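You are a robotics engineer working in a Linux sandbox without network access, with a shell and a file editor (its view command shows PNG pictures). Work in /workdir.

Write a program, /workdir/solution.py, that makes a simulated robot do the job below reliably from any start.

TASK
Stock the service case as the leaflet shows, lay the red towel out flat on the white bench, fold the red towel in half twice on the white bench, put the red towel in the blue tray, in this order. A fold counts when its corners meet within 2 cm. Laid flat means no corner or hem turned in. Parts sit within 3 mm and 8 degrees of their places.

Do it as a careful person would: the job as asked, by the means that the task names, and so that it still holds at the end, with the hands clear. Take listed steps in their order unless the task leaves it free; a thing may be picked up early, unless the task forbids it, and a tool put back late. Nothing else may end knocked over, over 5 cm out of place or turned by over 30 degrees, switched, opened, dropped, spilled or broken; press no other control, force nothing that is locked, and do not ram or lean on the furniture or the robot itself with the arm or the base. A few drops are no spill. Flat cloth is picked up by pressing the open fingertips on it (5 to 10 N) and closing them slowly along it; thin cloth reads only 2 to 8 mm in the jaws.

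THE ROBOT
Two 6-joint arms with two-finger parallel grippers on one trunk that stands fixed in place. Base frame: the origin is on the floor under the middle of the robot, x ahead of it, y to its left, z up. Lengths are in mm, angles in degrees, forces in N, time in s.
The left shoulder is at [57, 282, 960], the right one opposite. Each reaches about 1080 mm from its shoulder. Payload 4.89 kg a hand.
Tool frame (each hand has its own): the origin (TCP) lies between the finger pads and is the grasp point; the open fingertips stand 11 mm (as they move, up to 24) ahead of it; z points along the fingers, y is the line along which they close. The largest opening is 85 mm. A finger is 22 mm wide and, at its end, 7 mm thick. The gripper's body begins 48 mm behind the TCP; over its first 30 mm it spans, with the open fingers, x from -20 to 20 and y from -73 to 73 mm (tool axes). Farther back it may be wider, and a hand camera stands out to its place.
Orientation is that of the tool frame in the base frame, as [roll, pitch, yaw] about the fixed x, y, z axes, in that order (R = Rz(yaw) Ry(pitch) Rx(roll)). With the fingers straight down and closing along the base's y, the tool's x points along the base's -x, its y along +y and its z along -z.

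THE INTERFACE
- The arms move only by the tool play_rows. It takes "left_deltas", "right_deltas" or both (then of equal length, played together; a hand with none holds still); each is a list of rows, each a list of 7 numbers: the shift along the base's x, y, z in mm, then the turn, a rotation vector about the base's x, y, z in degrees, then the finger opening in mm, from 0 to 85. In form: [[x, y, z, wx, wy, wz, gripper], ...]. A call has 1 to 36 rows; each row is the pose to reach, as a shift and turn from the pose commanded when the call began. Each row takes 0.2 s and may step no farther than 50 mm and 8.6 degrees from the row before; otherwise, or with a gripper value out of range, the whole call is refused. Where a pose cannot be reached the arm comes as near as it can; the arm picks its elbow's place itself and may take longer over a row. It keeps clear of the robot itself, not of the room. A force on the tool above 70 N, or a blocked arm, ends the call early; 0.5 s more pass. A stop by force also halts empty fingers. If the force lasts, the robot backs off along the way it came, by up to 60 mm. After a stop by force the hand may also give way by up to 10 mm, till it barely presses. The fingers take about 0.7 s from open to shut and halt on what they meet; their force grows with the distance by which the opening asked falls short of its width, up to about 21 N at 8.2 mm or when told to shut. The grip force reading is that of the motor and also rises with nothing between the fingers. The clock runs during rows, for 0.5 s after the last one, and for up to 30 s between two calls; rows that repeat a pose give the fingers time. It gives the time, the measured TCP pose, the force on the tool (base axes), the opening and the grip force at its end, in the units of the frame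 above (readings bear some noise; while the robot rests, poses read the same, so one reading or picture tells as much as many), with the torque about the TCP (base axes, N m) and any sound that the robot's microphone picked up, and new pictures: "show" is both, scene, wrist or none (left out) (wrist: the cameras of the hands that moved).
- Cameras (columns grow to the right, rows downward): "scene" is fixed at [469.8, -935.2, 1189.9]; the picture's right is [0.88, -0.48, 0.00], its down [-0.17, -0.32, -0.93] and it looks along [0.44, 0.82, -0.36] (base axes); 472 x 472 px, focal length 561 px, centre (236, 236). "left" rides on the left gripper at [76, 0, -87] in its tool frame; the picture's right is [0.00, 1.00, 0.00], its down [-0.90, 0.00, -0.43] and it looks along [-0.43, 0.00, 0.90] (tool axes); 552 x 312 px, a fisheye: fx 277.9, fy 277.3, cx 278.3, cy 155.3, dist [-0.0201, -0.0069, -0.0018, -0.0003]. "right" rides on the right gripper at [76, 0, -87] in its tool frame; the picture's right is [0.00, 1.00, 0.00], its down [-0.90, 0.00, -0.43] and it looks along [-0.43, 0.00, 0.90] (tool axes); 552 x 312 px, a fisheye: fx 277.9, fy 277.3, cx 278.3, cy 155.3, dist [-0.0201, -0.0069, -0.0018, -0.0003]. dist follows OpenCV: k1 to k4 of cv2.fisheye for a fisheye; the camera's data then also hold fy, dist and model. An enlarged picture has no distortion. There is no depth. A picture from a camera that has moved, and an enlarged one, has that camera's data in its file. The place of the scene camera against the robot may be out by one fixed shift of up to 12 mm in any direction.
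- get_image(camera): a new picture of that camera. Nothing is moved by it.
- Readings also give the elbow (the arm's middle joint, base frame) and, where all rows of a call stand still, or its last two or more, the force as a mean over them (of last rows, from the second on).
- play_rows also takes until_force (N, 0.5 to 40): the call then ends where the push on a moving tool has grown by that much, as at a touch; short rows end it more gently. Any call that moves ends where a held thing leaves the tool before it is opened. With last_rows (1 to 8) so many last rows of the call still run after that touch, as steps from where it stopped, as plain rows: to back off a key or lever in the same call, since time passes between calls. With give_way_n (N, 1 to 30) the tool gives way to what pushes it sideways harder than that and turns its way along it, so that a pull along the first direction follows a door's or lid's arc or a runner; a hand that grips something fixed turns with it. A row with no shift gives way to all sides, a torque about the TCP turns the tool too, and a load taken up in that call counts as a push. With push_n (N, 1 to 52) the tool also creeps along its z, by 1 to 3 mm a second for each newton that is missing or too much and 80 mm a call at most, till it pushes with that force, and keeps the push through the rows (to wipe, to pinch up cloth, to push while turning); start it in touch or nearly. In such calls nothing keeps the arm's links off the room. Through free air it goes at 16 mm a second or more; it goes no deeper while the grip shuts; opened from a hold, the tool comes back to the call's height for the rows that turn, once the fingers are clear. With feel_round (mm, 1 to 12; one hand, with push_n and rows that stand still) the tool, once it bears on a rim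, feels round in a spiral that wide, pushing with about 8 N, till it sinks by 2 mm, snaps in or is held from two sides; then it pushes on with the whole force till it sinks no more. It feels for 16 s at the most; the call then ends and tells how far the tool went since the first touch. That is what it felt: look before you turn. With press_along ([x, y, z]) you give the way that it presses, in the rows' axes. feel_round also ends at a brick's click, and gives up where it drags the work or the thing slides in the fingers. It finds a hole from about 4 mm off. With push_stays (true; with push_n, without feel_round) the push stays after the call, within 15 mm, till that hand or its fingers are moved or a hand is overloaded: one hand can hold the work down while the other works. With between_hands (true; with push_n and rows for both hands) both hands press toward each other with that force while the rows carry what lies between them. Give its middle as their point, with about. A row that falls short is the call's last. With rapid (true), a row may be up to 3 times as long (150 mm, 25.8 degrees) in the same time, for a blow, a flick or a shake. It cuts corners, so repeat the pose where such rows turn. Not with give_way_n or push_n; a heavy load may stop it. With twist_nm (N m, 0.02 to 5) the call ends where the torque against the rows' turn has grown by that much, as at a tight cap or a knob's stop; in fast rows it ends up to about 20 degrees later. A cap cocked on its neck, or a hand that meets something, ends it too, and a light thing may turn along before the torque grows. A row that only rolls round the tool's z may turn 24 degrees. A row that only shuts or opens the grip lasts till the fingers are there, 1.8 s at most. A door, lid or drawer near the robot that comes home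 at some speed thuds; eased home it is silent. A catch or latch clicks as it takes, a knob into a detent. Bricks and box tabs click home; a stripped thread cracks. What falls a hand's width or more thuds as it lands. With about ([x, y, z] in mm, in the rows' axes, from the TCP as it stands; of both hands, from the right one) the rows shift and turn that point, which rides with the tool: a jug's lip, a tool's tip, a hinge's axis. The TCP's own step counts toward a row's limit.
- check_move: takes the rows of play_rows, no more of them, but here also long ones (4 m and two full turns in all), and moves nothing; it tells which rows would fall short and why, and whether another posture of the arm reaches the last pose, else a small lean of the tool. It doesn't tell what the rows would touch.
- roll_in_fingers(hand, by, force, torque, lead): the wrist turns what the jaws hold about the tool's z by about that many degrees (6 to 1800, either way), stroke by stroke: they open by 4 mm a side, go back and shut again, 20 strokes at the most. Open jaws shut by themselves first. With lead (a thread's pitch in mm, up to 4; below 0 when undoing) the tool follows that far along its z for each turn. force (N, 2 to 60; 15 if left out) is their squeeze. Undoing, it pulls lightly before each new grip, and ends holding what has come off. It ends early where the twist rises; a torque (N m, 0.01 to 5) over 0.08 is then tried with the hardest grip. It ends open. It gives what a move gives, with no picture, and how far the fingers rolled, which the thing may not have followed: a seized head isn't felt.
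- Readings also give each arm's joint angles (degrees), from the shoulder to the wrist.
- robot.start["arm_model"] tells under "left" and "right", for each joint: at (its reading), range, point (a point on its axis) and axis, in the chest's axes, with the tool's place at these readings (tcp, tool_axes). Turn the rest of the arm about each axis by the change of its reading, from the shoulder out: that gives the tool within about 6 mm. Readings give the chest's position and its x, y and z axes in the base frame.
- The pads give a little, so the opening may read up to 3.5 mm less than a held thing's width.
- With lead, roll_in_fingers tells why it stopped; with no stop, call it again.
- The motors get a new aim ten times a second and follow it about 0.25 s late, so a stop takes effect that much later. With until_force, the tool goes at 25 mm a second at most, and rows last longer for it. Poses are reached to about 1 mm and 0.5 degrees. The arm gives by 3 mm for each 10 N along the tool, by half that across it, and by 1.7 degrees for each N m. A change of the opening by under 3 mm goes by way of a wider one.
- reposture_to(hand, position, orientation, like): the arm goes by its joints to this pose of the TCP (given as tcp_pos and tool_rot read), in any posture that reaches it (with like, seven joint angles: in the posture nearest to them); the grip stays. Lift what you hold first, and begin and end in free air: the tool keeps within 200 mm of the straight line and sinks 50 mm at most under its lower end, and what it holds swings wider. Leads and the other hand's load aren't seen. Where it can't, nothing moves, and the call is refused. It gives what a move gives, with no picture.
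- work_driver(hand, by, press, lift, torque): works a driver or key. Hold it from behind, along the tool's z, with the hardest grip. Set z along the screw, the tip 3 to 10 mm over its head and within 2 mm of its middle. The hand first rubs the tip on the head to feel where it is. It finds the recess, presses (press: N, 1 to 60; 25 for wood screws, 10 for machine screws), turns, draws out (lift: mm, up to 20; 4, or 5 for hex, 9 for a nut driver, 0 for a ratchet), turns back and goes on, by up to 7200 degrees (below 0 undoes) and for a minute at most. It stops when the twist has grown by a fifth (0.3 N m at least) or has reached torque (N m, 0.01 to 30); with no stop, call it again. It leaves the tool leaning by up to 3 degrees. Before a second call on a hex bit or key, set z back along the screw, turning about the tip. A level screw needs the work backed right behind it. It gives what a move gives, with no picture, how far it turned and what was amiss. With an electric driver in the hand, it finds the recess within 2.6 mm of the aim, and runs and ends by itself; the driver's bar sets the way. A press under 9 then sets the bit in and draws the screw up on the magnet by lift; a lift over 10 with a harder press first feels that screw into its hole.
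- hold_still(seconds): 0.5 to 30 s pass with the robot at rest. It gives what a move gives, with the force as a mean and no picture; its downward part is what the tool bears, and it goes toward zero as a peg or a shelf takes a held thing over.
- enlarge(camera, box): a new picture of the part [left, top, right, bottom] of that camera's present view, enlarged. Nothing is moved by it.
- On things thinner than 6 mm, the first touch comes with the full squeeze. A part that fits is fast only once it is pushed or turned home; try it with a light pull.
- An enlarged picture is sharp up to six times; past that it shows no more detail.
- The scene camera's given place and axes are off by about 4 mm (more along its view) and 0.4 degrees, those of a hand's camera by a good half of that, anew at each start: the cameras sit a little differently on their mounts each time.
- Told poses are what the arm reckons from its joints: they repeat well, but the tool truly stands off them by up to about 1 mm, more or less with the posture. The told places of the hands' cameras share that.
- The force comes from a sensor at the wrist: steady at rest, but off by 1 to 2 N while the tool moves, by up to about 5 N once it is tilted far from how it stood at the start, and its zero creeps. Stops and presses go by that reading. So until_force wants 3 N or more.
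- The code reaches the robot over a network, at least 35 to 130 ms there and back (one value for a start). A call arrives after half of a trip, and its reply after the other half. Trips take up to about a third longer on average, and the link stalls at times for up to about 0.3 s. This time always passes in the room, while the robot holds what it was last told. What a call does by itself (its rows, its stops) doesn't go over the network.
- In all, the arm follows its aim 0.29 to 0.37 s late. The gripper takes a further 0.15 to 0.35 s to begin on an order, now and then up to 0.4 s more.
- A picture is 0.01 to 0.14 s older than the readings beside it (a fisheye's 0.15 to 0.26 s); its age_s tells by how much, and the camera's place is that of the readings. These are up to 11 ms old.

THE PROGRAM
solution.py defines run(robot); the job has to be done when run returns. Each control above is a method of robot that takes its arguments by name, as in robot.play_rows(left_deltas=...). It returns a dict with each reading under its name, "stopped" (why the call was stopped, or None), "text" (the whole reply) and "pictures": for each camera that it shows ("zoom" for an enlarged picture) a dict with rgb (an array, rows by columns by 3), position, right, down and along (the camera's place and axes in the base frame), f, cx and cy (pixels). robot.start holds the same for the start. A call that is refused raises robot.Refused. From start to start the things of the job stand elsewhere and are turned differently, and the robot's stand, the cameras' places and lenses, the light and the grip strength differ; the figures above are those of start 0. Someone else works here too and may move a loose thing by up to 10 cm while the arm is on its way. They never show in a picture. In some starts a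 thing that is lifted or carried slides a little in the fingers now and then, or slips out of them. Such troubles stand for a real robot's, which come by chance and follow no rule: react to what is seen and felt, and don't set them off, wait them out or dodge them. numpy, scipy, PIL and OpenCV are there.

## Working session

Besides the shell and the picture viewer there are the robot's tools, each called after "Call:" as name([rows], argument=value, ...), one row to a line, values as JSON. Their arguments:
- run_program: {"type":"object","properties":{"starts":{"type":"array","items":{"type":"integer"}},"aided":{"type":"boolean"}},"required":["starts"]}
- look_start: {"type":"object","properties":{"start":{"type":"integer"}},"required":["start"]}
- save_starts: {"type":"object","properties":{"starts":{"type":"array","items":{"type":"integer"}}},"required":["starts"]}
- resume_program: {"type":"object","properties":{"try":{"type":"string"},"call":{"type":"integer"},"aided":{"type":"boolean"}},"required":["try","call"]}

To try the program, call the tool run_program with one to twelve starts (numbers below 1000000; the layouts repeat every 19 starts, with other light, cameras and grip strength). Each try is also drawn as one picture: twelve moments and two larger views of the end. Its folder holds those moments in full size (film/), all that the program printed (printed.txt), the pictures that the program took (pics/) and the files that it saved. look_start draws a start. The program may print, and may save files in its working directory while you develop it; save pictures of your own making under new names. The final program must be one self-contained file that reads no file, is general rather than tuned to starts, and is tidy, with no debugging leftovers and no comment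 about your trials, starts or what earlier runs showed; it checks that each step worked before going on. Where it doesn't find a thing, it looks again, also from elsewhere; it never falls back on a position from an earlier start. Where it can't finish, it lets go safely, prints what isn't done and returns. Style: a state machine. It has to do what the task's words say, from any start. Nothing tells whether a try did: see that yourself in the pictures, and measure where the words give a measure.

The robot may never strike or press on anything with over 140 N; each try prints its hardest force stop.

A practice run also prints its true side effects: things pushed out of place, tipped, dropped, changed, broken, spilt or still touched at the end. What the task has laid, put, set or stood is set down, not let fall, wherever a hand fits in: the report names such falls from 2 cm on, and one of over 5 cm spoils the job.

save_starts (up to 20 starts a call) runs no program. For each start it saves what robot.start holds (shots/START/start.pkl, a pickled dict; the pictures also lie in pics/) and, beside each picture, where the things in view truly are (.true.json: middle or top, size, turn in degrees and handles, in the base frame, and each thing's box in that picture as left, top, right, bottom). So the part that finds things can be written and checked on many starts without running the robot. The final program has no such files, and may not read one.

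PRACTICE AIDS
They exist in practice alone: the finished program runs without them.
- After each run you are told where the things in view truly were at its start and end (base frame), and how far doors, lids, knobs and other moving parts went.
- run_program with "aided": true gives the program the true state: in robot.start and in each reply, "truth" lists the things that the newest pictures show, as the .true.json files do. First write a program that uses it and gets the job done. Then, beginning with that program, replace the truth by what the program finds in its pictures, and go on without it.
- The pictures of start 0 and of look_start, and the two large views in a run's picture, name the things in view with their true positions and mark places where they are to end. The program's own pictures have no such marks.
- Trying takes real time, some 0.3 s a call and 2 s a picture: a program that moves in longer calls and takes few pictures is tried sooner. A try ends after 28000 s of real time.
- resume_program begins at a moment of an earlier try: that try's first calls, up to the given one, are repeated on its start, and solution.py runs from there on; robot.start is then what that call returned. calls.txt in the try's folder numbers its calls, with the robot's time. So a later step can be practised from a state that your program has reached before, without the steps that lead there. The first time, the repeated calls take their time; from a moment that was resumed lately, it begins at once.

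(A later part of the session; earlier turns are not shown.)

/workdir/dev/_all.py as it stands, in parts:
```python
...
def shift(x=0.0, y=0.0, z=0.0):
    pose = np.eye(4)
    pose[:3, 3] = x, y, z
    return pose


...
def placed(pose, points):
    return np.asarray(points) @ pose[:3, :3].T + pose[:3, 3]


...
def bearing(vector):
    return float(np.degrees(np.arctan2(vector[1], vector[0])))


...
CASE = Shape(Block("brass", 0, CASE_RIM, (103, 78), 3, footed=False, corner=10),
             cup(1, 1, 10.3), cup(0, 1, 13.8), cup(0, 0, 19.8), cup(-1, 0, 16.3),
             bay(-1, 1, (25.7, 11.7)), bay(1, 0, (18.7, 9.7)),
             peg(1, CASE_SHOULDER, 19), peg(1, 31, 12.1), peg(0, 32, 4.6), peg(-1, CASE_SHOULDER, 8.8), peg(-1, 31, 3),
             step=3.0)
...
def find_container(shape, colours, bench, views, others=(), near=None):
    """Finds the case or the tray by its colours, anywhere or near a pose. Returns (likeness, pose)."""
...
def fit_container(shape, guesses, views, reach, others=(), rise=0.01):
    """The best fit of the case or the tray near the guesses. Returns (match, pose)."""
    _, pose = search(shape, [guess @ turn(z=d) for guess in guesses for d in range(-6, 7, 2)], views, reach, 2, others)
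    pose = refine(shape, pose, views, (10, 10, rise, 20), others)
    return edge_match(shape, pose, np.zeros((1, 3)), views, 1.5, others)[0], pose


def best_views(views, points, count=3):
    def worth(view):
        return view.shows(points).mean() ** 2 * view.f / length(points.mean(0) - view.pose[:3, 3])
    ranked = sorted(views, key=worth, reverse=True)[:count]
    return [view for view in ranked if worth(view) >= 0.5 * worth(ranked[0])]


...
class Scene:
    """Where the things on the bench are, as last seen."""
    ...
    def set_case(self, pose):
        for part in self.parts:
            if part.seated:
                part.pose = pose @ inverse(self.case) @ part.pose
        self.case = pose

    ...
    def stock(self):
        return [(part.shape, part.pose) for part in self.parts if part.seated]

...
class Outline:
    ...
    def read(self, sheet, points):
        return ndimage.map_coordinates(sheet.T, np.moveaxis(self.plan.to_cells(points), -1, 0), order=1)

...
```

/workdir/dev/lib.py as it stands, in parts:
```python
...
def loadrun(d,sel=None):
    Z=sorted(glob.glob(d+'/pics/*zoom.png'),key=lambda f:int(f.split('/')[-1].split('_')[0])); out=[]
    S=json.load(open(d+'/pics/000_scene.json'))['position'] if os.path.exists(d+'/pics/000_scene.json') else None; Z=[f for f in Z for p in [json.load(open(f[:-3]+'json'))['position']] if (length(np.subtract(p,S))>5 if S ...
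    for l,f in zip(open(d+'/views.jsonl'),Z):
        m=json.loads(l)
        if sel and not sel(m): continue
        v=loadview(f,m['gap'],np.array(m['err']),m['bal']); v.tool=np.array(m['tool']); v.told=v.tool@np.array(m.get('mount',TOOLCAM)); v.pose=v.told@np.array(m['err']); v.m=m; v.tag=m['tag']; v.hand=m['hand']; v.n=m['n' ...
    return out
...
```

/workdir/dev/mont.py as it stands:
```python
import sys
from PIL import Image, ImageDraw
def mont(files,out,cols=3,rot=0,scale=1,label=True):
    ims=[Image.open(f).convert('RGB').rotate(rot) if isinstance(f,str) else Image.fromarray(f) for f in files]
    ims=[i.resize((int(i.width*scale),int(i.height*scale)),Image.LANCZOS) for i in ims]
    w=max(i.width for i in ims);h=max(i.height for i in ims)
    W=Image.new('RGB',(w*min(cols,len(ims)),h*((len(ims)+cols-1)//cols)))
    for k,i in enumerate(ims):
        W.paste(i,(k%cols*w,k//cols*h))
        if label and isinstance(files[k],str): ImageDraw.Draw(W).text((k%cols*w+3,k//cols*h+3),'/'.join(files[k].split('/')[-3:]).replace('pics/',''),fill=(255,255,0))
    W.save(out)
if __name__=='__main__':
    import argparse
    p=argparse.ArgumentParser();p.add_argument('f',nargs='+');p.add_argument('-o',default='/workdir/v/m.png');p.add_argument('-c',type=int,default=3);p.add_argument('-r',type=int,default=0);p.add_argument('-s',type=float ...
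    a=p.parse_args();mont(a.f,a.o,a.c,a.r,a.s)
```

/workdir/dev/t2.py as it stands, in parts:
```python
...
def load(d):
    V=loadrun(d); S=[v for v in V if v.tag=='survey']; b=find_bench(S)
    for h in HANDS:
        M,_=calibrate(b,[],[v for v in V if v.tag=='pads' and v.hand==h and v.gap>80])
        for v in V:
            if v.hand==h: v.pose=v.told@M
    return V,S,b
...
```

```bash
cd /workdir && cat src/60_stocking.py
```

```text
# ---------------------------------------------------------------- stocking the case

PICK_PLAY, RELEASE_PLAY = 16.0, 6.0    # how much wider than the part the fingers open
PAD_DEPTH = 8.0                        # how far behind the fingertips the pads bear on it
CARRY_HEIGHT = 102.0                   # of a carried part's foot over the bench
SEEN = 0.24                            # the least likeness of a part that is seen from close by
ENTRY_HEIGHT = 40.0                    # of its foot over the bench, just above the pegs
# Where a part is tried round its seat: away from the camera, which is the less certain way, and across.
PECKS = sorted(((0.6 + 1.1 * (i + j / 2), 0.95 * j) for i in range(-4, 5) for j in range(-2, 3)),
               key=lambda peck: np.hypot(peck[0] - 0.7, 1.3 * peck[1]))[:21]


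def width_across(shape, hold):
    """The width, between the fingers, of a shape that has this pose in the tool frame."""
    return np.ptp(placed(hold, shape.points)[:, 1])


def pad_height(clearance, lean):
    """How high the pads bear when the fingers lean and their lowest corner has this clearance."""
    return clearance + PAD_HALF_WIDTH * np.sin(np.radians(lean)) + PAD_DEPTH * np.cos(np.radians(lean))


class Stocker:
    """Moves that take a part from the bench to its seat."""

    def __init__(self, rig, scene):
        self.rig, self.scene = rig, scene
        self.hand = "right"
        self.hold = None        # the pose of the part in the tool frame
        self.hold_match = 0.0   # how well that pose fitted the picture when the part was taken
        self.berth = None       # the pose in which the part can be set down on the bench
        self.seat = None        # the pose in the case that the part is taken to

    def merit(self, hand, pose, gap, obstacles):
        """How good a tool pose is for reach and room; below 0 where it will not do."""
        arm = self.rig.arm[hand]
        slack = min(arm.slack(pose), arm.slack(shift(z=CARRY_HEIGHT) @ pose))
        if slack < 4:
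            return -np.inf
        room = box_distance(hand_boxes(gap), placed(inverse(pose), obstacles)).min(initial=8.0)
        room = (length(obstacles[:, None] - arm.knuckles(pose)) - KNUCKLE_RADIUS).min(initial=room)
        roll = abs(wrapped(bearing(-pose[:3, 0]) - arm.azimuth(pose)))
        return room + min(slack, 15) / 10 - roll / 120 - 50 * (room < 1)

    def seats(self, part):
        """The poses in which the part is right in its seat."""
        return [self.scene.case @ shift(*part.seat) @ turn(z=yaw) for yaw in np.arange(0, 360, part.period or 15)]

    def choose_grasp(self, part):
        """Chooses a hand and a hold that suit both the part's place and its seat."""
        round_part = self.scene.obstacles(part.pose[:3, 3], part)
        round_seat = self.scene.obstacles(placed(self.scene.case, part.seat), part)
        best = -np.inf
        for lean, height, hand in itertools.product(range(0, 41, 8), part.grip_heights, HANDS[::-1]):
            cost = lean / 20 + (height - part.grip_heights[0]) / 15
            if 19 - cost < best + 1:
                continue
            for yaw in range(0, int(part.period) or 1, 90 if part.boxy else 15):
                pads = tool_pose((0, 0, pad_height(height, lean)), yaw, lean)
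                width = width_across(part.shape, inverse(pads))
                grasp = pads @ shift(z=PAD_DEPTH - fingertip(width))
                stands = [part.pose @ turn(z=turned) for turned in np.arange(0, 360, part.period or 15)]
                picks = [self.merit(hand, pose @ grasp, width + PICK_PLAY, round_part) for pose in stands]
                seats = self.seats(part)
                places = [self.merit(hand, pose @ grasp, width + RELEASE_PLAY, round_seat) for pose in seats]
                if max(picks) + max(places) - cost > best:
                    best = max(picks) + max(places) - cost
                    choice = hand, inverse(grasp), stands[np.argmax(picks)], seats[np.argmax(places)]
                    note = lean, height, max(picks), max(places)
        if best < -60:
            raise Trouble(f"no way to take the {part.name} to its seat")
        self.hand, self.hold, part.pose, seat = choice
        self.seat, self.berth = inverse(self.scene.case) @ seat, part.pose
        log("grasp", part.name, self.hand, *note)

    def inspect(self, part):
        """Looks at a part from several sides to see how it rests. Tells whether it is there."""
        rig, scene, middle = self.rig, self.scene, placed(part.pose, part.shape.middle)
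        hand = self.hand = "left" if middle[1] > 0 else "right"
        rig.park(other_hand(hand))
        views = []
        for yaw in (-105, 0, 105):
            goal = rig.raised(hand, tool_pose(middle[:2] - 70 * heading(yaw), yaw, 10), CLEAR_HEIGHT)
            if scene.room(goal, WIDE_OPEN) > 8:
                rig.travel({hand: goal}, CLEAR_HEIGHT, WIDE_OPEN)
                views.append(rig.look_at(hand, middle, part.shape.height / 2 + 35))
        spot, others = np.append(middle[:2], scene.case[2, 3]), scene.neighbours(part)
        fits = [fit_part(part, resting_guesses(part, posture, spot), views, 20, others) for posture in (np.eye(4), *part.toppled())]
        score, pose = max(fits, key=lambda fit: fit[0])
        part.pose = right_way_up(part, pose, views) if part.boxy else pose
        log("inspect", part.name, np.array([fit[0] for fit in fits]) * 100, true_error(part, part.pose))
        return score > SEEN

    def turning_grasps(self, part):
        """Yields a cost, a tool pose on a toppled part, and the posture in which that hold can set it down.

        The hand leans along the part and leans the other way to set it down, which tips it by a quarter turn
        toward upright. Where there is no room for that, it is taken from above and first laid elsewhere.
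        """
        shape, lying = part.shape, part.pose[2, 2] > -0.5
        below = shift(*placed(part.pose, shape.middle)[:2], placed(part.pose, shape.points)[:, 2].min())
        for yaw, facing in itertools.product((0, 90, 180, 270), (180, 0)):
            frame = below @ turn(z=bearing(part.pose[:3, 2 * lying]) + yaw)
            pose = inverse(frame) @ part.pose
            extent, width, height = np.ptp(placed(pose, shape.points), axis=0)
            to_tool = shift(z=PAD_DEPTH - fingertip(width))
            if width + PICK_PLAY > WIDE_OPEN:
                continue
            for aside in (0, 0.25, 0.5):
                pads = tool_pose((aside * extent, 0, max(pad_height(2, 0), height / 2)), facing)
                yield 12 + 8 * aside + width / 20, frame @ pads @ to_tool, shape.resting(pose)
            for lean in (40, 35, 30) if yaw == 0 or not lying else ():
                first = lean if facing else lean - 90
                along = max(pad_height(3, 90 - abs(first)) - extent / 2, 0)
                pads = tool_pose((along, 0, max(pad_height(2, abs(first)), height / 2)), facing, first)
                yield (40 - lean) / 10, frame @ pads @ to_tool, shape.resting(turn(y=-90) @ pose)

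    def choose_turning_grasp(self, part):
        """Chooses a hand, a hold and a free place with which a toppled part comes nearer to standing."""
        scene, best = self.scene, -np.inf
        round_part = scene.obstacles(part.pose[:3, 3], part, 250)
        places = [(spot, scene.obstacles(spot, part, 250)[::3]) for spot in scene.free_spots(part)]
        for (cost, tool, posture), hand in itertools.product(self.turning_grasps(part), HANDS):
            hold = inverse(tool) @ part.pose
            gap = width_across(part.shape, hold) + PICK_PLAY
            pick = self.merit(hand, tool, gap, round_part) - cost
            for (spot, obstacles), yaw in itertools.product(places, (60, 90, 120, -60, -90, -120)):
                if pick + 9.5 > best:
                    berth = shift(*spot) @ turn(z=yaw) @ posture
                    total = pick + self.merit(hand, berth @ inverse(hold), gap, obstacles)
                    if total > best:
                        best, self.hand, self.hold, self.berth = total, hand, hold, berth
                        note = cost, pick, yaw, spot, angle_between(tool[:3, 2], -UP)
        if best < -30:
            raise Trouble(f"no way to stand the {part.name} up")
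        log("turning", part.name, self.hand, best, *note)

    def sight(self, part):
        """Looks at a resting part from close by. Tells whether it is still where it was."""
        view = self.rig.look_at(self.hand, placed(part.pose, part.shape.points[::7]), 16)
        rise = self.scene.case[2, 3] - placed(part.pose, part.shape.points)[:, 2].min()
        score, pose = fit_part(part, [shift(z=rise * (rise > -3)) @ part.pose], [view], 6, self.scene.neighbours(part))
        log("sight", score, (pose - part.pose)[:2, 3], true_error(part, pose))
        if score > SEEN:
            part.pose = pose if part.period or not is_upright(pose) else shift(*(pose - part.pose)[:3, 3]) @ part.pose
        return score > SEEN

    def pick(self, part):
        """Takes a part off the bench. Tells whether it was there to be taken."""
        rig, hand, grasp = self.rig, self.hand, inverse(self.hold)
        width = width_across(part.shape, self.hold)
        rig.park(other_hand(hand))
        above = placed(part.pose, part.shape.points)[:, 2].max() + 36 - (part.pose @ grasp)[2, 3]
        rig.travel({hand: shift(z=above) @ part.pose @ grasp}, CLEAR_HEIGHT, width + PICK_PLAY)
        if not self.sight(part):
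            return False
        rig.go({hand: part.pose @ grasp}, speed=90, rest=1)
        rig.settle(hand, part.pose @ grasp)
        if not self.sight(part):
            return False
        rig.set_grip([hand], 0)
        self.hold[[0, 2], 3] = (inverse(rig.pose(hand)) @ part.pose)[[0, 2], 3]
        part.pose, part.doubtful, self.hold_match = None, True, 0.0
        self.check_held(part)
        self.sight_hold(part)
        rig.go({hand: shift(z=CARRY_HEIGHT) @ rig.pose(hand)}, speed=140)
        self.check_held(part)
        return True

    def holds(self, part):
        rig, hand = self.rig, self.hand
        return rig.grip[hand] == 0 and -4.5 < rig.gap(hand) - width_across(part.shape, self.hold) < 3

    def check_held(self, part):
        if not self.holds(part):
            raise Trouble(f"the {part.name} is not in the fingers")

    def sight_hold(self, part, others=()):
        """Sees how the part sits in the fingers now."""
        tool, shape = self.rig.pose(self.hand), part.shape
        view = self.rig.look_at(self.hand, placed(tool @ self.hold, shape.points[::7]), 14)

        def slipped(pose, x):
            return tool @ shift(*x[:3]) @ turn(y=x[3]) @ inverse(tool) @ pose @ turn(z=x[4])

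        def fitted(pose, spread):
            x = align(lambda x: [(shape, slipped(pose, x), view, view.pose)], spread, (1.5, 1.0, 0.7, 0.5), others)
            return edge_match(shape, slipped(pose, x), np.zeros((1, 3)), [view], 0.5, others)[0], slipped(pose, x)

        twist = 3.0 if part.period and not part.boxy else 0.01
        match, pose = fitted(tool @ self.hold, (0.5, 0.5, 0.2, 0.5, twist))
        log("hold", match, true_error(part, pose), true_hold(part, tool))
        if match < 0.8 * self.hold_match:
            guesses = [shift(z=-drop) @ slipped(tool @ self.hold, (0, 0, 0, tilt, 0))
                       for drop in range(-4, 25) for tilt in (-8, -4, 0, 4, 8)]
            other = fitted(search(shape, guesses, [view], 2.1, 0.7, others)[1], (1, 0.5, 1, 2, twist))
            log("SLID", other[0], true_error(part, other[1]))
            if other[0] > max(match + 0.1, 0.7 * self.hold_match):
                match, pose = other
        self.hold_match = self.hold_match or match
        if match > 0.3:
            self.hold = inverse(tool) @ pose

    def sight_case(self, held=()):
        """Sees exactly where the case is from where the hand is now."""
        scene = self.scene
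        view = self.rig.look(self.hand, (128, 0, 428, 260))
        others = scene.stock() + list(held)
        match, pose = fit_container(CASE, [scene.case], [view], 6, others, rise=1.0)
        log("case", match, (pose - scene.case)[:3, 3], pose[2, 3])
        if match < 0.5:
            raise Trouble("the case is not where it was")
        scene.set_case(pose)

    def visit_case(self):
        """Brings a hand over the case and looks at it."""
        case = self.scene.case
        self.hand = "left" if case[1, 3] > 0 else "right"
        self.rig.park(other_hand(self.hand))
        goal = self.rig.raised(self.hand, tool_pose(case[:3, 3] - (45, 0, 0), 0, 10), CLEAR_HEIGHT)
        self.rig.travel({self.hand: goal}, CLEAR_HEIGHT, WIDE_OPEN)
        self.sight_case()

    def over_seat(self, height):
        """The tool pose that has the part's foot over its seat, this high over the bench."""
        return self.scene.case @ shift(z=height - self.seat[2, 3]) @ self.seat @ inverse(self.hold)

    def sight_all(self, part):
        self.check_held(part)
        self.sight_hold(part)
        self.sight_case([(part.shape, self.rig.pose(self.hand) @ self.hold)])

    def carry(self, part):
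        goal = self.over_seat(CARRY_HEIGHT)
        self.rig.travel({self.hand: goal}, goal[2, 3])
        self.sight_all(part)

    def foot_height(self):
        return (inverse(self.scene.case) @ self.rig.pose(self.hand) @ self.hold)[2, 3]

    def lower(self, part, floor):
        """Lowers the part until it touches, slowly where it passes the rim and where it lands."""
        rig, hand = self.rig, self.hand
        heights = [self.foot_height()]
        while heights[-1] > floor - 3:
            careful = -3 < heights[-1] - part.entry < 5 or heights[-1] < floor + 4
            heights.append(heights[-1] - (1.0 if careful else 3.5))
        rig.play({hand: [(shift(z=height - heights[0]) @ rig.pose(hand), 0.0) for height in heights]}, until_force=3.5)
        self.check_held(part)

    def ease_in(self, part):
        """Lowers the part, pressing lightly for as long as that gets it deeper. Tells whether it is down."""
        rig, floor = self.rig, part.seat[2]
        for _ in range(5):
            self.lower(part, floor)
            caught = self.foot_height()
            log("  down", caught - floor)
            if caught < floor + 2.5:
                break
            rig.play({self.hand: [(rig.pose(self.hand), 0.0)] * 5}, push_n=3)
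            log("  push", self.foot_height() - floor)
            if self.foot_height() > caught - 1.5:
                break
        return self.foot_height() < floor + 4

    def insert(self, part):
        """Lowers the held part into its seat, trying a little aside where it catches. Tells whether it is down."""
        rig, hand = self.rig, self.hand
        rig.go({hand: [shift(z=max(ENTRY_HEIGHT - self.foot_height(), 0)) @ rig.pose(hand),
                       self.over_seat(max(self.foot_height(), ENTRY_HEIGHT)), self.over_seat(part.entry + 7)]}, 90, rest=1)
        facing = turn(z=bearing(-rig.pose(hand)[:3, 0]))
        for count, aside in enumerate(PECKS):
            if count % 7 == 0:
                self.sight_all(part)
                log("aim", part.name, true_aim(part, rig.pose(hand) @ self.hold, self.scene.case, facing))
            goal = shift(*placed(facing, (*aside, 0))) @ self.over_seat(part.entry + 4)
            rig.go({hand: goal}, speed=40, rest=1)
            log("peck", np.array(aside), placed(inverse(facing), (rig.pose(hand) - self.over_seat(0))[:3, 3])[:2])
            if self.ease_in(part):
                log("  in", placed(inverse(facing), (rig.pose(hand) - self.over_seat(0))[:3, 3])[:2])
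                return True
            rig.go({hand: shift(z=part.entry + 5 - self.foot_height()) @ rig.pose(hand)}, speed=40)
        return False

    def release(self, part):
        """Opens the fingers, dips them so that no rim of the part hangs on a pad, and lifts them clear."""
        rig, hand, gap = self.rig, self.hand, width_across(part.shape, self.hold) + RELEASE_PLAY
        tool = rig.pose(hand)
        part.pose = tool @ self.hold
        obstacles = placed(inverse(tool), self.scene.obstacles(part.pose[:3, 3], part))
        over_bench = lowest_of_hand(tool, gap) - self.scene.case[2, 3]
        dip = np.clip(box_distance(hand_boxes(gap), obstacles).min(initial=over_bench) - 2, 0, 4)
        rig.set_grip([hand], gap)
        rig.go({hand: shift(z=-dip) @ tool}, speed=10)
        rig.go({hand: shift(z=CARRY_HEIGHT - 10) @ tool}, speed=110, rest=1)

    def set_down(self, part):
        """Sets the part, if it is still in the fingers, down on the bench."""
        if not self.holds(part):
            return
        goal = shift(z=12) @ self.berth @ inverse(self.hold)
        self.rig.travel({self.hand: goal}, goal[2, 3] + CARRY_HEIGHT - 12, speed=120)
        self.lower(part, self.foot_height() - 12)
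        self.release(part)

    def sight_seat(self, part):
        """Looks whether the part stands in its seat, and is turned the right way there."""
        scene = self.scene
        self.rig.set_grip([self.hand], WIDE_OPEN)
        self.sight_case([(part.shape, self.seats(part)[0])])
        seat = self.seats(part)[0]
        view = self.rig.look_at(self.hand, placed(seat, part.shape.points[::7]), 16)
        guesses = [seat @ turned for turned in resting_guesses(part, np.eye(4), (0, 0, 0))]
        score, pose = fit_part(part, guesses, [view], 4, [(CASE, scene.case)] + scene.stock())
        error = inverse(seat) @ pose
        turned = abs(wrapped(bearing(error[:3, 0]), part.period)) if part.period else 0.0
        log("seated", part.name, score, error[:2, 3], turned, true_error(part, seat))
        part.doubtful = score < SEEN or length(error[:2, 3]) > 2.8
        part.pose = None if part.doubtful else pose
        part.seated = not part.doubtful and turned < 6
```

```bash
cd /workdir && cat src/50_finding.py; awk '$1>=422 && $1<=445' runs/068_start66/log.txt | cut -c1-120
```

```text
# ---------------------------------------------------------------- finding things

class Plan:
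    """A level sheet of square cells onto which pictures are laid, as if seen from above."""

    def __init__(self, middle, half, z, cell=2.0):
        self.corner, self.cell = np.asarray(middle[:2], float) - half, cell
        x, y = np.meshgrid(*(np.arange(0, 2 * h, cell) for h in np.broadcast_to(half, 2)))
        self.points = np.dstack([x + self.corner[0], y + self.corner[1], np.full(x.shape, z)])

    def to_bench(self, cells):
        return np.asarray(cells) * self.cell + self.corner

    def to_cells(self, points):
        return (np.asarray(points)[..., :2] - self.corner) / self.cell

    def lay(self, view, image):
        """The image of a view on the sheet, and the cells that the view shows."""
        pixels = np.float32(view.project(self.points))
        return (cv2.remap(np.float32(image), pixels, None, cv2.INTER_LINEAR),
                cv2.remap(np.float32(view.past_hand()), pixels, None, cv2.INTER_NEAREST) > 0)

    def cover(self, views, *colours):
        """The cells that have one of the colours in most of the views that show them."""
        votes = 0.0
        for view in views:
            found, shown = self.lay(view, np.any([view.mask(colour) for colour in colours], axis=0))
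            votes = votes + shown * (found - 0.5)
        return np.uint8(votes > 0)

    def patches(self, cover, least):
        """The outlines of the patches with at least this area."""
        outlines, _ = cv2.findContours(cover, cv2.RETR_EXTERNAL, cv2.CHAIN_APPROX_NONE)
        return [self.to_bench(o[:, 0]) for o in outlines if cv2.contourArea(o) * self.cell ** 2 >= least]


def on_bench(bench, points, margin=0.0):
    return (np.abs(placed(inverse(bench), points)[..., :2]) < np.subtract(BENCH_HALF, margin)).all(-1)


def find_bench(views):
    """The pose of the bench top, from its front edge and its ends."""
    guess = shift(950, 0, BENCH_HEIGHT)
    for axis, reach in ((0, 120), (1, 260), (0, 12)):
        shifts = np.outer(np.arange(-reach, reach, 2.0), np.eye(3)[axis])
        match = edge_match(BENCH, guess, shifts, views, 3.0)
        guess = shift(*shifts[match.argmax()]) @ guess
    return refine(BENCH, guess, views, (5, 5, 0.01, 0.001), reaches=(6, 4, 3))


def find_container(shape, colours, bench, views, others=(), near=None):
    """Finds the case or the tray by its colours, anywhere or near a pose. Returns (likeness, pose)."""
    plan = Plan(bench[:3, 3], BENCH_HALF, bench[2, 3] + 0.6 * shape.height, 3.0)
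    cover = cv2.morphologyEx(plan.cover(views, *colours), cv2.MORPH_CLOSE, disc(2))
    half = np.array(shape.pieces[0].half)
    region = None if near is None else np.uint8(length(plan.points - near[:3, 3]) < 130)
    guesses = []
    for yaw in range(0, 180, 6):
        local = np.abs(placed(turn(z=-yaw), Plan((0, 0), 181.5, 0, plan.cell).points + (1.5, 1.5, 0))[..., :2])
        inner, outer = (local < half).all(-1), (local < half + 18).all(-1)
        stencil = inner / inner.sum() - (outer & ~inner) / (outer & ~inner).sum()
        fits = cv2.filter2D(np.float32(cover), -1, stencil, borderType=cv2.BORDER_REPLICATE)
        _, fit, _, cell = cv2.minMaxLoc(fits, region)
        guesses.append((fit, yaw, plan.to_bench(cell)))
    fit, yaw, middle = max(guesses, key=lambda guess: guess[0])
    if fit < 0.2:
        return 0.0, None
    middle = shift(*middle, bench[2, 3])
    views = best_views(views, placed(middle @ turn(z=yaw), shape.points[::20]))
    return fit_container(shape, [middle @ turn(z=yaw + flip) for flip in (0, 90, 180, 270)], views, 30, others)


def fit_container(shape, guesses, views, reach, others=(), rise=0.01):
    """The best fit of the case or the tray near the guesses. Returns (match, pose)."""
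    _, pose = search(shape, [guess @ turn(z=d) for guess in guesses for d in range(-6, 7, 2)], views, reach, 2, others)
    pose = refine(shape, pose, views, (10, 10, rise, 20), others)
    return edge_match(shape, pose, np.zeros((1, 3)), views, 1.5, others)[0], pose


def best_views(views, points, count=3):
    def worth(view):
        return view.shows(points).mean() ** 2 * view.f / length(points.mean(0) - view.pose[:3, 3])
    ranked = sorted(views, key=worth, reverse=True)[:count]
    return [view for view in ranked if worth(view) >= 0.5 * worth(ranked[0])]


def calibrate(bench, edge_views, pad_views):
    """The error of a hand camera's mount and of the bench's x, from pictures of its front edge and of the pads."""
    def mount(x):
        return shift(*x[:3]) @ turn(*x[3:6])

    def scene(x, views):
        return [(pads, view.tool @ turn(y=90), view, view.told @ mount(x)) for view in pad_views] + [
            (BENCH, shift(x=x[6]) @ bench, view, view.told @ mount(x)) for view in views]

    pads = pad_sides(WIDE_OPEN + 0.1)
    layers = [grid(8, 0.8) + (0, 0, z) for z in range(-10, 11, 2)]
    match = [sum(edge_match(pads, view.tool @ turn(y=90), -errors @ view.told[:3, :3].T, [view], 0.7) for view in pad_views)
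             for errors in layers]
    x = np.r_[np.vstack(layers)[np.argmax(match)], 0, 0, 0, 0]
    x = align(lambda x: scene(x, []), [9, 9, 9, 0.01, 0.01, 0.3, 1], (1.2, 0.8, 0.6), start=x)
    x = align(lambda x: scene(x, edge_views), [9, 9, 9, 0.3, 0.3, 0.3, 20], (12, 6, 3, 1.5, 1, 0.7), start=x)
    return mount(x), x[6]


def fit_part(part, guesses, views, reach, others=()):
    """The best fit of a part near the guesses. Returns (likeness, pose)."""
    _, pose = search(part.shape, guesses, views, reach, 2.0, others)
    turned = [turn_about(placed(pose, part.shape.middle), yaw * UP) @ pose for yaw in range(-6, 7, 3)]
    _, pose = search(part.shape, turned, views, 2.1, 0.7, others)
    pose = refine(part.shape, pose, views, others=others, reaches=(1.5, 1.0, 0.7, 0.5))
    return likeness(part.shape, pose, views, others), pose


def headline_ink(part, pose, views):
    """The share of ink in the band where a carton in this pose has its bold line."""
    half = part.shape.pieces[0].half
    facings = [unit(placed(inverse(pose), view.pose[:3, 3]) - part.shape.middle)[1] for view in views]
    best = np.abs(facings).argmax()
    x, z = np.meshgrid(spaced(3 - half[0], half[0] - 3, 0.5), spaced(*part.headline, 0.5))
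    face = placed(pose, np.dstack([x, np.full(x.shape, np.sign(facings[best]) * half[1]), z]))
    band = views[best].rgb[views[best].index(views[best].project(face))][..., 0]
    darkest, lightest = np.percentile(band, (4, 96))
    return min(band.mean() - darkest, lightest - band.mean()) / (lightest - darkest + 3)


def right_way_up(part, pose, views):
    """A carton's pose, turned end over end if its print says so."""
    other = pose @ turn_about(part.shape.middle, (0, 180, 0))
    log("ink", headline_ink(part, pose, views), headline_ink(part, other, views))
    return max(pose, other, key=lambda each: headline_ink(part, each, views))


def resting_guesses(part, posture, spot):
    """Poses in this posture, turned all the ways about a spot."""
    yaws = np.arange(0, max(part.period, 1) if abs(posture[2, 2]) > 0.5 else 360, 10)
    return [shift(*spot) @ turn(z=yaw) @ posture for yaw in yaws]


def spots(colour, height, bench, views):
    """Places on the bench over which the views show a patch of this colour at this height."""
    found = []
    for view in views:
        for point in view.blobs(colour, bench[2, 3] + height, *((6, 90) if colour == "hole" else (40, 9000))):
            if on_bench(bench, point, -15) and all(length(point[:2] - other[:2]) > 9 for other in found):
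                found.append(np.append(point[:2], bench[2, 3]))
    return found


422.5 v163 STATE seat_part call 319
425.8 v164 hold 0.9 E[ 0.8 -0.1 -0.7] tilt 0.1/0.0 yaw 0 H[ 2.1 -0.5 19.3]
425.8 v165 case 0.77 [-5.9 -0.1 -0.2] 738.65
428.4 v166 hold 0.91 E[ 0.5 -0.5 -1.3] tilt 0.0/0.0 yaw 0 H[ 1.8  0.  18.8]
428.4 v167 case 0.82 [-0.5  0.1  0.3] 738.91
428.4 v167 aim flanged idler 0.56 -0.38 -0.74 0.05
429.9 v167 peck [0.6 0. ] [0.4 1. ]
432.4 v167   down 13.99
434.2 v167   push 10.26
435.7 v167   down 4.66
437.5 v167   push 3.46
437.5 v167   in [2.9 0.5]
444.9 v168 case 0.78 [ 1.3 -0.5 -0.1] 738.78
444.9 v169 seated flanged idler 0.97 [-0.6  0.6] 0.0 E[-0.1  0.2 -1.2] tilt 0.0/0.0 yaw 0
444.9 v169 STATE take_part call 336
444.9 v169 STATE make_room call 336
```

```bash
cd /workdir && cat src/40_vision.py
```

```text
# ---------------------------------------------------------------- seeing

EDGE_BINS = 8
HUES = {"red": (-22, 12, 0.35), "orange": (9, 32, 0.45), "brass": (28, 62, 0.4), "green": (100, 170, 0.3),
        "blue": (195, 240, 0.4), "purple": (242, 300, 0.18)}


def camera_pose(picture):
    pose = shift(*picture["position"])
    pose[:3, :3] = Rotation.from_matrix(np.array([picture["right"], picture["down"], picture["along"]]).T).as_matrix()
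    return pose


def disc(radius):
    return cv2.getStructuringElement(cv2.MORPH_ELLIPSE, (2 * int(radius) + 1,) * 2)


def white_balance(rgb):
    """Gains that turn the bright, pale part of a picture grey."""
    pixels = np.reshape(rgb, (-1, 3)).astype(float)
    pale = pixels[(np.ptp(pixels, axis=1) < 0.35 * pixels.max(1)) & (pixels.min(1) > np.median(pixels.min(1)))]
    return pale.mean() / pale.mean(0) if len(pale) else np.ones(3)


class View:
    """One undistorted picture and the camera that took it."""

    def __init__(self, picture, hand, tool, gap, mount, mount_error, balance):
        self.rgb = cv2.GaussianBlur(np.asarray(picture["rgb"], np.float32) * np.float32(balance), (0, 0), 1.0)
        self.f, self.centre = picture["f"], np.array([picture["cx"], picture["cy"]]) - 0.5
        self.told = tool @ mount
        self.pose = self.told @ mount_error
        self.hand, self.tool, self.gap = hand, tool, gap
        self.masks, self.edge_maps = {}, None

    def pixels(self, points):
        """Pixels of points in the camera's own frame."""
        return points[..., :2] / np.maximum(points[..., 2:], 1.0) * self.f + self.centre

    def project(self, points):
        return self.pixels(placed(inverse(self.pose), points))

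    def on_plane(self, pixels, z):
        flat = (np.asarray(pixels, float) - self.centre) / self.f
        rays = np.concatenate([flat, np.ones_like(flat[..., :1])], -1) @ self.pose[:3, :3].T
        return self.pose[:3, 3] + rays * (z - self.pose[2, 3]) / np.minimum(rays[..., 2:], -1e-3)

    def frames(self, pixels, margin=3):
        return ((pixels > margin) & (pixels < np.array(self.rgb.shape[1::-1]) - 1 - margin)).all(-1)

    def index(self, pixels):
        whole = np.clip(np.round(pixels), 0, np.array(self.rgb.shape[1::-1]) - 1).astype(int)
        return whole[..., 1], whole[..., 0]

    def shows(self, points, things=(), margin=0.0):
        """Which points are in the picture, hidden neither by the hand nor by things (shape, pose)."""
        eye = self.pose[:3, 3]
        local, local_eye = placed(inverse(self.tool), points), placed(inverse(self.tool), eye)
        near, far = ray_spans(hand_boxes(self.gap)[:-1] + [[-margin], [margin]], local_eye, local - local_eye)
        shown = self.frames(self.project(points)) & ~((near < far) & (near < 0.99) & (far > 0)).any(0)
        for shape, pose in things:
            shown[shown] = ~shape.hides(placed(inverse(pose), points[shown]), placed(inverse(pose), eye))
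        return shown

    def past_hand(self):
        """The pixels that the hand does not cover."""
        if "past hand" not in self.masks:
            height, width = self.rgb.shape[:2]
            flat = (np.stack(np.meshgrid(spaced(0, width, 6), spaced(0, height, 6)), -1) - self.centre) / self.f
            points = placed(self.pose, 400 * np.dstack([flat, np.ones(flat.shape[:2])]))
            free = np.uint8(self.shows(points.reshape(-1, 3), margin=2.0).reshape(flat.shape[:2]))
            self.masks["past hand"] = cv2.resize(cv2.erode(free, None), (width, height)) > 0
        return self.masks["past hand"]

    def mask(self, colour):
        if colour not in self.masks:
            hue, saturation, value = cv2.split(cv2.cvtColor(self.rgb / 255, cv2.COLOR_RGB2HSV))
            bright = min(np.percentile(value[::4, ::4], 85), 0.75)
            if colour in HUES:
                low, high, least = HUES[colour]
                found = ((hue - low) % 360 < high - low) & (saturation > least) & (saturation * value > 0.025 + 0.04 * bright)
            elif colour == "coil":
                found = cv2.morphologyEx(np.uint8(self.mask("brass")), cv2.MORPH_CLOSE, disc(self.f / 120)) > 0
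            elif colour == "hole":
                size = int(14 * self.f / 250) | 1
                around = cv2.morphologyEx(value, cv2.MORPH_CLOSE, np.ones((size, size), np.uint8))
                found = (value < 0.72 * around) & (around > 0.42 * bright) & (saturation * value < 0.12)
            else:
                found = {"white": (saturation < 0.3) & (value > 0.3 * bright),
                         "steel": (saturation < 0.4) & (value > 0.22 * bright),
                         "dark": (value < 0.5) & (saturation * value < 0.12),
                         "black": (value < 0.62 * bright) & (saturation * value < 0.12), "any": value >= 0}[colour]
            self.masks[colour] = found
        return self.masks[colour]

    def blobs(self, colour, z, least, most):
        """Middles of the patches of a colour, taken to lie at height z, whose areas are within limits."""
        mask = cv2.morphologyEx(self.mask(colour).astype(np.uint8), cv2.MORPH_CLOSE, np.ones((3, 3), np.uint8))
        _, _, stats, middles = cv2.connectedComponentsWithStats(mask)
        points = self.on_plane(middles[1:], z)
        areas = stats[1:, cv2.CC_STAT_AREA] * (placed(inverse(self.pose), points)[:, 2] / self.f) ** 2
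        return points[(areas > least) & (areas < most) & self.shows(points)]

    def edge_distances(self):
        """For each direction of the edge normal, the distance in quarter pixels to the nearest such edge."""
        if self.edge_maps is None:
            dx, dy = cv2.Sobel(self.rgb, cv2.CV_32F, 1, 0), cv2.Sobel(self.rgb, cv2.CV_32F, 0, 1)
            channel = (dx * dx + dy * dy).argmax(-1)[..., None]
            dx, dy = (np.take_along_axis(d, channel, -1)[..., 0] * 8 for d in (dx, dy))
            grain = max(np.percentile(np.hypot(dx, dy), 40), 28.0)
            edges = cv2.Canny(dx.astype(np.int16), dy.astype(np.int16), 2.5 * grain, 4.5 * grain, L2gradient=True) > 0
            angle = np.degrees(np.arctan2(dy, dx))
            facing = (edges & (np.abs(wrapped(angle - k * 180 / EDGE_BINS, 180)) < 22) for k in range(EDGE_BINS))
            self.edge_maps = np.array([cv2.convertScaleAbs(cv2.distanceTransform(np.uint8(~found), cv2.DIST_L2, 3), alpha=4)
                                       for found in facing])
        return self.edge_maps

    def outline(self, shape, pose, others=()):
        """The edge points of a shape that this view shows, and their directions, in the shape's frame."""
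        points, directions = shape.edges(placed(inverse(pose), self.pose[:3, 3]))
        shown = self.shows(placed(pose, points), [(shape, pose), *others])
        return points[shown], directions[shown]

    def edge_offsets(self, pixels, normals, reach):
        """How far along its normal each pixel is from a clear edge; NaN where there is none."""
        steps = np.arange(-np.ceil(reach) - 1.5, np.ceil(reach) + 1.6, 0.5)
        lines = np.float32(pixels[:, None] + normals[:, None] * steps[:, None])
        profile = cv2.remap(self.rgb, lines[..., 0], lines[..., 1], cv2.INTER_CUBIC, None, cv2.BORDER_REPLICATE)
        slope = length(profile[:, 2:] - profile[:, :-2])
        before, middle, after = slope[:, :-2], slope[:, 1:-1], slope[:, 2:]
        merit = np.sqrt(middle) * ((middle >= before) & (middle > after) & (middle > 2.5))
        merit = merit * np.exp(-(steps[2:-2] / reach) ** 2)
        pick = np.arange(len(pixels)), merit.argmax(1)
        fine = 0.25 * (after[pick] - before[pick]) / np.maximum(2 * middle[pick] - before[pick] - after[pick], 1e-6)
        return np.where(merit[pick] > 0, steps[2:-2][pick[1]] + fine, np.nan)


def edge_match(shape, pose, shifts, views, slack, others=()):
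    """For each shift of the pose, the share of the outline that lies within about slack of an edge."""
    total, count = np.zeros(len(shifts)), 0
    for view in views:
        points, directions = view.outline(shape, pose, others)
        if not len(points):
            continue
        thin = slice(None, None, len(points) // 200 + 1)
        seen = inverse(view.pose) @ pose
        points, ahead = placed(seen, points[thin]), placed(seen, points[thin] + directions[thin])
        along = view.pixels(ahead) - view.pixels(points)
        bins = np.round(np.arctan2(along[:, 0], -along[:, 1]) / np.pi * EDGE_BINS).astype(int) % EDGE_BINS
        pixels = view.pixels(points + (shifts @ view.pose[:3, :3])[:, None])
        distances = view.edge_distances()[(bins, *view.index(pixels))] / 4
        total += np.exp(-(distances / np.hypot(slack * view.f / points[:, 2], 1.3)) ** 2).sum(1)
        count += len(points)
    return total / max(count, 25)


def colour_match(shape, pose, views, others=()):
    """How well the shape's colours agree with the pictures, 0 to 1, each colour counting alike."""
    hits = {colour: [] for colour in set(shape.colours)}
    points = placed(pose, shape.points)
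    for view in views:
        shown = view.shows(points, [(shape, pose), *others])
        for colour, found in hits.items():
            pixels = view.project(points[shown & (shape.colours == colour)])
            cell = 2.5 * shape.step * view.f / length(pose[:3, 3] - view.pose[:3, 3])
            _, evenly = np.unique(np.round(pixels / cell), axis=0, return_index=True)
            found.extend(view.mask(colour)[view.index(pixels[evenly])])
    shares = [np.mean(found) for found in hits.values() if len(found) > 3]
    return float(np.prod(shares) ** (1 / len(shares))) if shares else 0.0


def grid(reach, step):
    line = np.arange(-reach, reach + step / 2, step)
    return np.array([(x, y, 0.0) for x in line for y in line])


def search(shape, guesses, views, reach, step, others=()):
    """The best of the guessed poses, each slid sideways by up to reach. Returns (match, pose)."""
    shifts, best = grid(reach, step), (-1.0, None)
    for guess in guesses:
        match = edge_match(shape, guess, shifts, views, step, others)
        if match.max() > best[0]:
            best = match.max(), shift(*shifts[match.argmax()]) @ guess
    return best


def align(scene, spread, reaches=(3.0, 2.0, 1.2, 0.8, 0.6), others=(), start=None):
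    """Fits unknowns so that outlines meet the edges in the pictures.

    scene(x) lists (shape, its pose, view, camera pose); spread is how far each unknown is expected to stray.
    """
    spread = np.asarray(spread, float)
    x = np.zeros(len(spread)) if start is None else np.array(start, float)
    for reach in reaches:
        nudged = [scene(x + 0.01 * step) for step in np.eye(len(x))]
        slopes, gaps = [np.zeros((0, len(x)))], [np.zeros(0)]
        for k, (shape, pose, view, camera) in enumerate(scene(x)):
            points, directions = view.outline(shape, pose, others)
            if not len(points):
                continue
            seen = placed(inverse(camera) @ pose, points)
            pixels = view.pixels(seen)
            normals = unit(view.pixels(placed(inverse(camera) @ pose, points + directions)) - pixels)[:, ::-1] * (1, -1)
            window = max(min(reach, 1.2 * shape.step) * view.f / np.median(seen[:, 2]), 1.5)
            offsets = view.edge_offsets(pixels, normals, window)
            slope = np.stack([((view.pixels(placed(inverse(s[k][3]) @ s[k][1], points)) - pixels) * normals).sum(1)
                              for s in nudged], 1) / 0.01
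            slopes.append(slope[~np.isnan(offsets)] / window)
            gaps.append(offsets[~np.isnan(offsets)] / window)
        slope, gap, step = np.vstack(slopes), np.concatenate(gaps), np.zeros(len(x))
        for width in (1.0, 0.6, 0.4, 0.3, 0.3):
            weight = 1 / (1 + ((gap - slope @ step) / width) ** 2) ** 2
            step = np.linalg.solve((slope.T * weight) @ slope + np.diag(spread ** -2),
                                   (slope.T * weight) @ gap - x / spread ** 2)
        x = x + step
    return x


def slid(pose, x):
    """A pose moved by x, y, z and turned about the upright through its origin."""
    return shift(*(pose[:3, 3] + x[:3])) @ turn(z=x[3]) @ shift(*-pose[:3, 3]) @ pose


def refine(shape, pose, views, spread=(10, 10, 0.01, 20), others=(), reaches=(3.0, 2.0, 1.2, 0.8, 0.6)):
    """The exact pose of a thing that stands on the bench."""
    return slid(pose, align(lambda x: [(shape, slid(pose, x), v, v.pose) for v in views], spread, reaches, others))


def likeness(shape, pose, views, others=()):
    return edge_match(shape, pose, np.zeros((1, 3)), views, 0.6, others)[0] * colour_match(shape, pose, views, others)
```

```bash
cd /workdir && cat > /tmp/a.py <<'E'
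exec(open('dev/lib.py').read())
import time
d='runs/068_start66'
S=pickle.loads(pickle.load(open(d+'/states.pkl','rb'))[276])
for n in (135,160):
  v=loadrun(d,lambda m:m['n']==n)[0]
  for off in ((0,0),(8,0),(-28,0),(-12,18),(-12,-18)):
    sc=Scene(None); sc.__dict__.update(S['scene'])
    for p,(a,b) in zip((*sc.parts,sc.stand),S['parts']): p.pose,p.seated=a,b
    sc.set_case(shift(*off)@sc.case); out=[]
    for reach in (24,6):
        t=time.time(); m,p=fit_container(CASE,[sc.case],[v],reach,sc.stock(),rise=1.0); sc.set_case(p); out.append((round(m,2),p[:3,3].round(1).tolist(),round(time.time()-t,1)))
    print(n,off,out)
E
python3 /tmp/a.py; grep -h -m2 " case " runs/068*/log.txt | cut -c1-90
```

```text
135 (0, 0) [(np.float64(0.62), [944.5, -307.8, 740.0], 0.2), (np.float64(0.75), [943.5, -305.7, 739.9], 0.1)]
135 (8, 0) [(np.float64(0.58), [944.5, -307.8, 740.0], 0.1), (np.float64(0.72), [942.7, -304.6, 739.9], 0.1)]
135 (-28, 0) [(np.float64(0.66), [944.3, -308.1, 740.0], 0.2), (np.float64(0.75), [943.5, -305.6, 739.9], 0.1)]
135 (-12, 18) [(np.float64(0.61), [944.4, -307.8, 740.0], 0.2), (np.float64(0.75), [943.5, -305.8, 739.9], 0.1)]
135 (-12, -18) [(np.float64(0.69), [944.5, -307.9, 740.0], 0.2), (np.float64(0.74), [943.5, -305.7, 739.9], 0.1)]
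160 (0, 0) [(np.float64(0.0), [932.2, -328.2, 740.0], 0.1), (np.float64(0.0), [926.2, -334.2, 740.0], 0.1)]
160 (8, 0) [(np.float64(0.0), [940.2, -328.2, 740.0], 0.1), (np.float64(0.0), [934.2, -334.2, 740.0], 0.1)]
160 (-28, 0) [(np.float64(0.0), [904.2, -328.2, 740.0], 0.1), (np.float64(0.0), [898.2, -334.2, 740.0], 0.1)]
160 (-12, 18) [(np.float64(0.0), [920.2, -310.2, 740.0], 0.1), (np.float64(0.0), [914.2, -316.2, 740.0], 0.1)]
160 (-12, -18) [(np.float64(0.0), [920.2, -346.2, 740.0], 0.1), (np.float64(0.0), [914.2, -352.2, 740.0], 0.1)]
28.7 v36 case 0.82 (array([ 955.6, -263.4]), 82.81968847554255)
67.1 v37 case 0.88 [-0.1 -0.6 -0.1] 739.86
29.4 v36 case 0.85 (array([ 942.4, -305.4]), -176.1076400898245)
67.9 v37 case 0.91 [ 0.2  0.1 -1.2] 738.8
31.9 v36 case 0.81 (array([ 877.4, -455.9]), -14.740310343527545)
70.8 v37 case 0.89 [-0.2 -0.8 -0.7] 739.29
28.7 v36 case 0.85 (array([ 928.7, -350. ]), -67.11163617861004)
67.2 v37 case 0.85 [-0.7 -0.  -1. ] 739.04
28.4 v36 case 0.82 (array([ 956.1, -477.7]), -85.39405619493807)
66.9 v37 case 0.89 [ 0.3 -0.1 -1.8] 738.19
29.1 v36 case 0.86 (array([ 937.3, -231.2]), 174.90144282217406)
67.7 v37 case 0.93 [ 0.2 -0.3 -0.7] 739.32
32.6 v36 case 0.83 (array([ 929.2, -283.4]), -90.51986262880347)
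71.3 v37 case 0.87 [-0.  -0.1 -0.2] 739.81
33.3 v36 case 0.85 (array([ 936.9, -393.6]), -73.98321023582724)
72.4 v37 case 0.91 [-0.2 -0.1  0. ] 740.05
```

```bash
cd /workdir && sed -i 's/(135,160)/(134,159)/' /tmp/a.py && cat >> /tmp/a.py <<'E'
S=pickle.loads(pickle.load(open(d+'/states.pkl','rb'))[242])
sc=Scene(None); sc.__dict__.update(S['scene'])
for p,(a,b) in zip((*sc.parts,sc.stand),S['parts']): p.pose,p.seated=a,b
f0=fit_container
def fit_container(shape,g,*a,**k):
    print('guess',g[0][:3,3],bearing(g[0][:3,0])); return f0(shape,g,*a,**k)
for a in (110,135):
    V=loadrun(d,lambda m:a<=m['n']<a+24)
    m,p=find_container(CASE,("black","brass"),sc.bench,V,sc.stock(),sc.case); print(m,p[:3,3])
    m,p=f0(CASE,[sc.case],best_views(V,placed(sc.case,CASE.points[::20])),10,sc.stock()); print(m,p[:3,3])
E
python3 /tmp/a.py | sed 's/np.float64//g'
```

```text
134 (0, 0) [((0.77), [942.8, -305.6, 738.9], 0.4), ((0.83), [942.8, -305.6, 738.8], 0.3)]
134 (8, 0) [((0.73), [942.8, -305.5, 738.9], 0.3), ((0.84), [942.8, -305.6, 738.8], 0.3)]
134 (-28, 0) [((0.75), [942.8, -305.5, 738.9], 0.4), ((0.84), [942.8, -305.6, 738.8], 0.3)]
134 (-12, 18) [((0.68), [942.8, -305.5, 738.8], 0.4), ((0.83), [942.8, -305.6, 738.8], 0.3)]
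134 (-12, -18) [((0.75), [942.8, -305.7, 739.0], 0.3), ((0.84), [942.8, -305.6, 738.8], 0.3)]
159 (0, 0) [((0.78), [943.1, -305.6, 739.0], 0.4), ((0.85), [943.1, -305.6, 738.9], 0.3)]
159 (8, 0) [((0.75), [943.1, -305.6, 739.0], 0.4), ((0.86), [943.1, -305.6, 738.9], 0.3)]
159 (-28, 0) [((0.74), [943.1, -305.6, 739.0], 0.4), ((0.85), [943.1, -305.6, 738.9], 0.3)]
159 (-12, 18) [((0.7), [943.1, -305.6, 739.0], 0.3), ((0.85), [943.1, -305.6, 738.9], 0.3)]
159 (-12, -18) [((0.73), [943.1, -305.7, 739.1], 0.4), ((0.85), [943.1, -305.6, 738.9], 0.3)]
guess [ 986.83 -289.49  740.  ] 96.00000000000001
0.4978494683909922 [ 956.25 -304.24  740.  ]
0.7731858038991812 [ 942.71 -305.5   738.61]
guess [ 983.83 -322.49  740.  ] 90.0
0.4910919520899043 [ 953.33 -304.43  740.  ]
0.7824521909457411 [ 942.7  -305.4   738.61]
```

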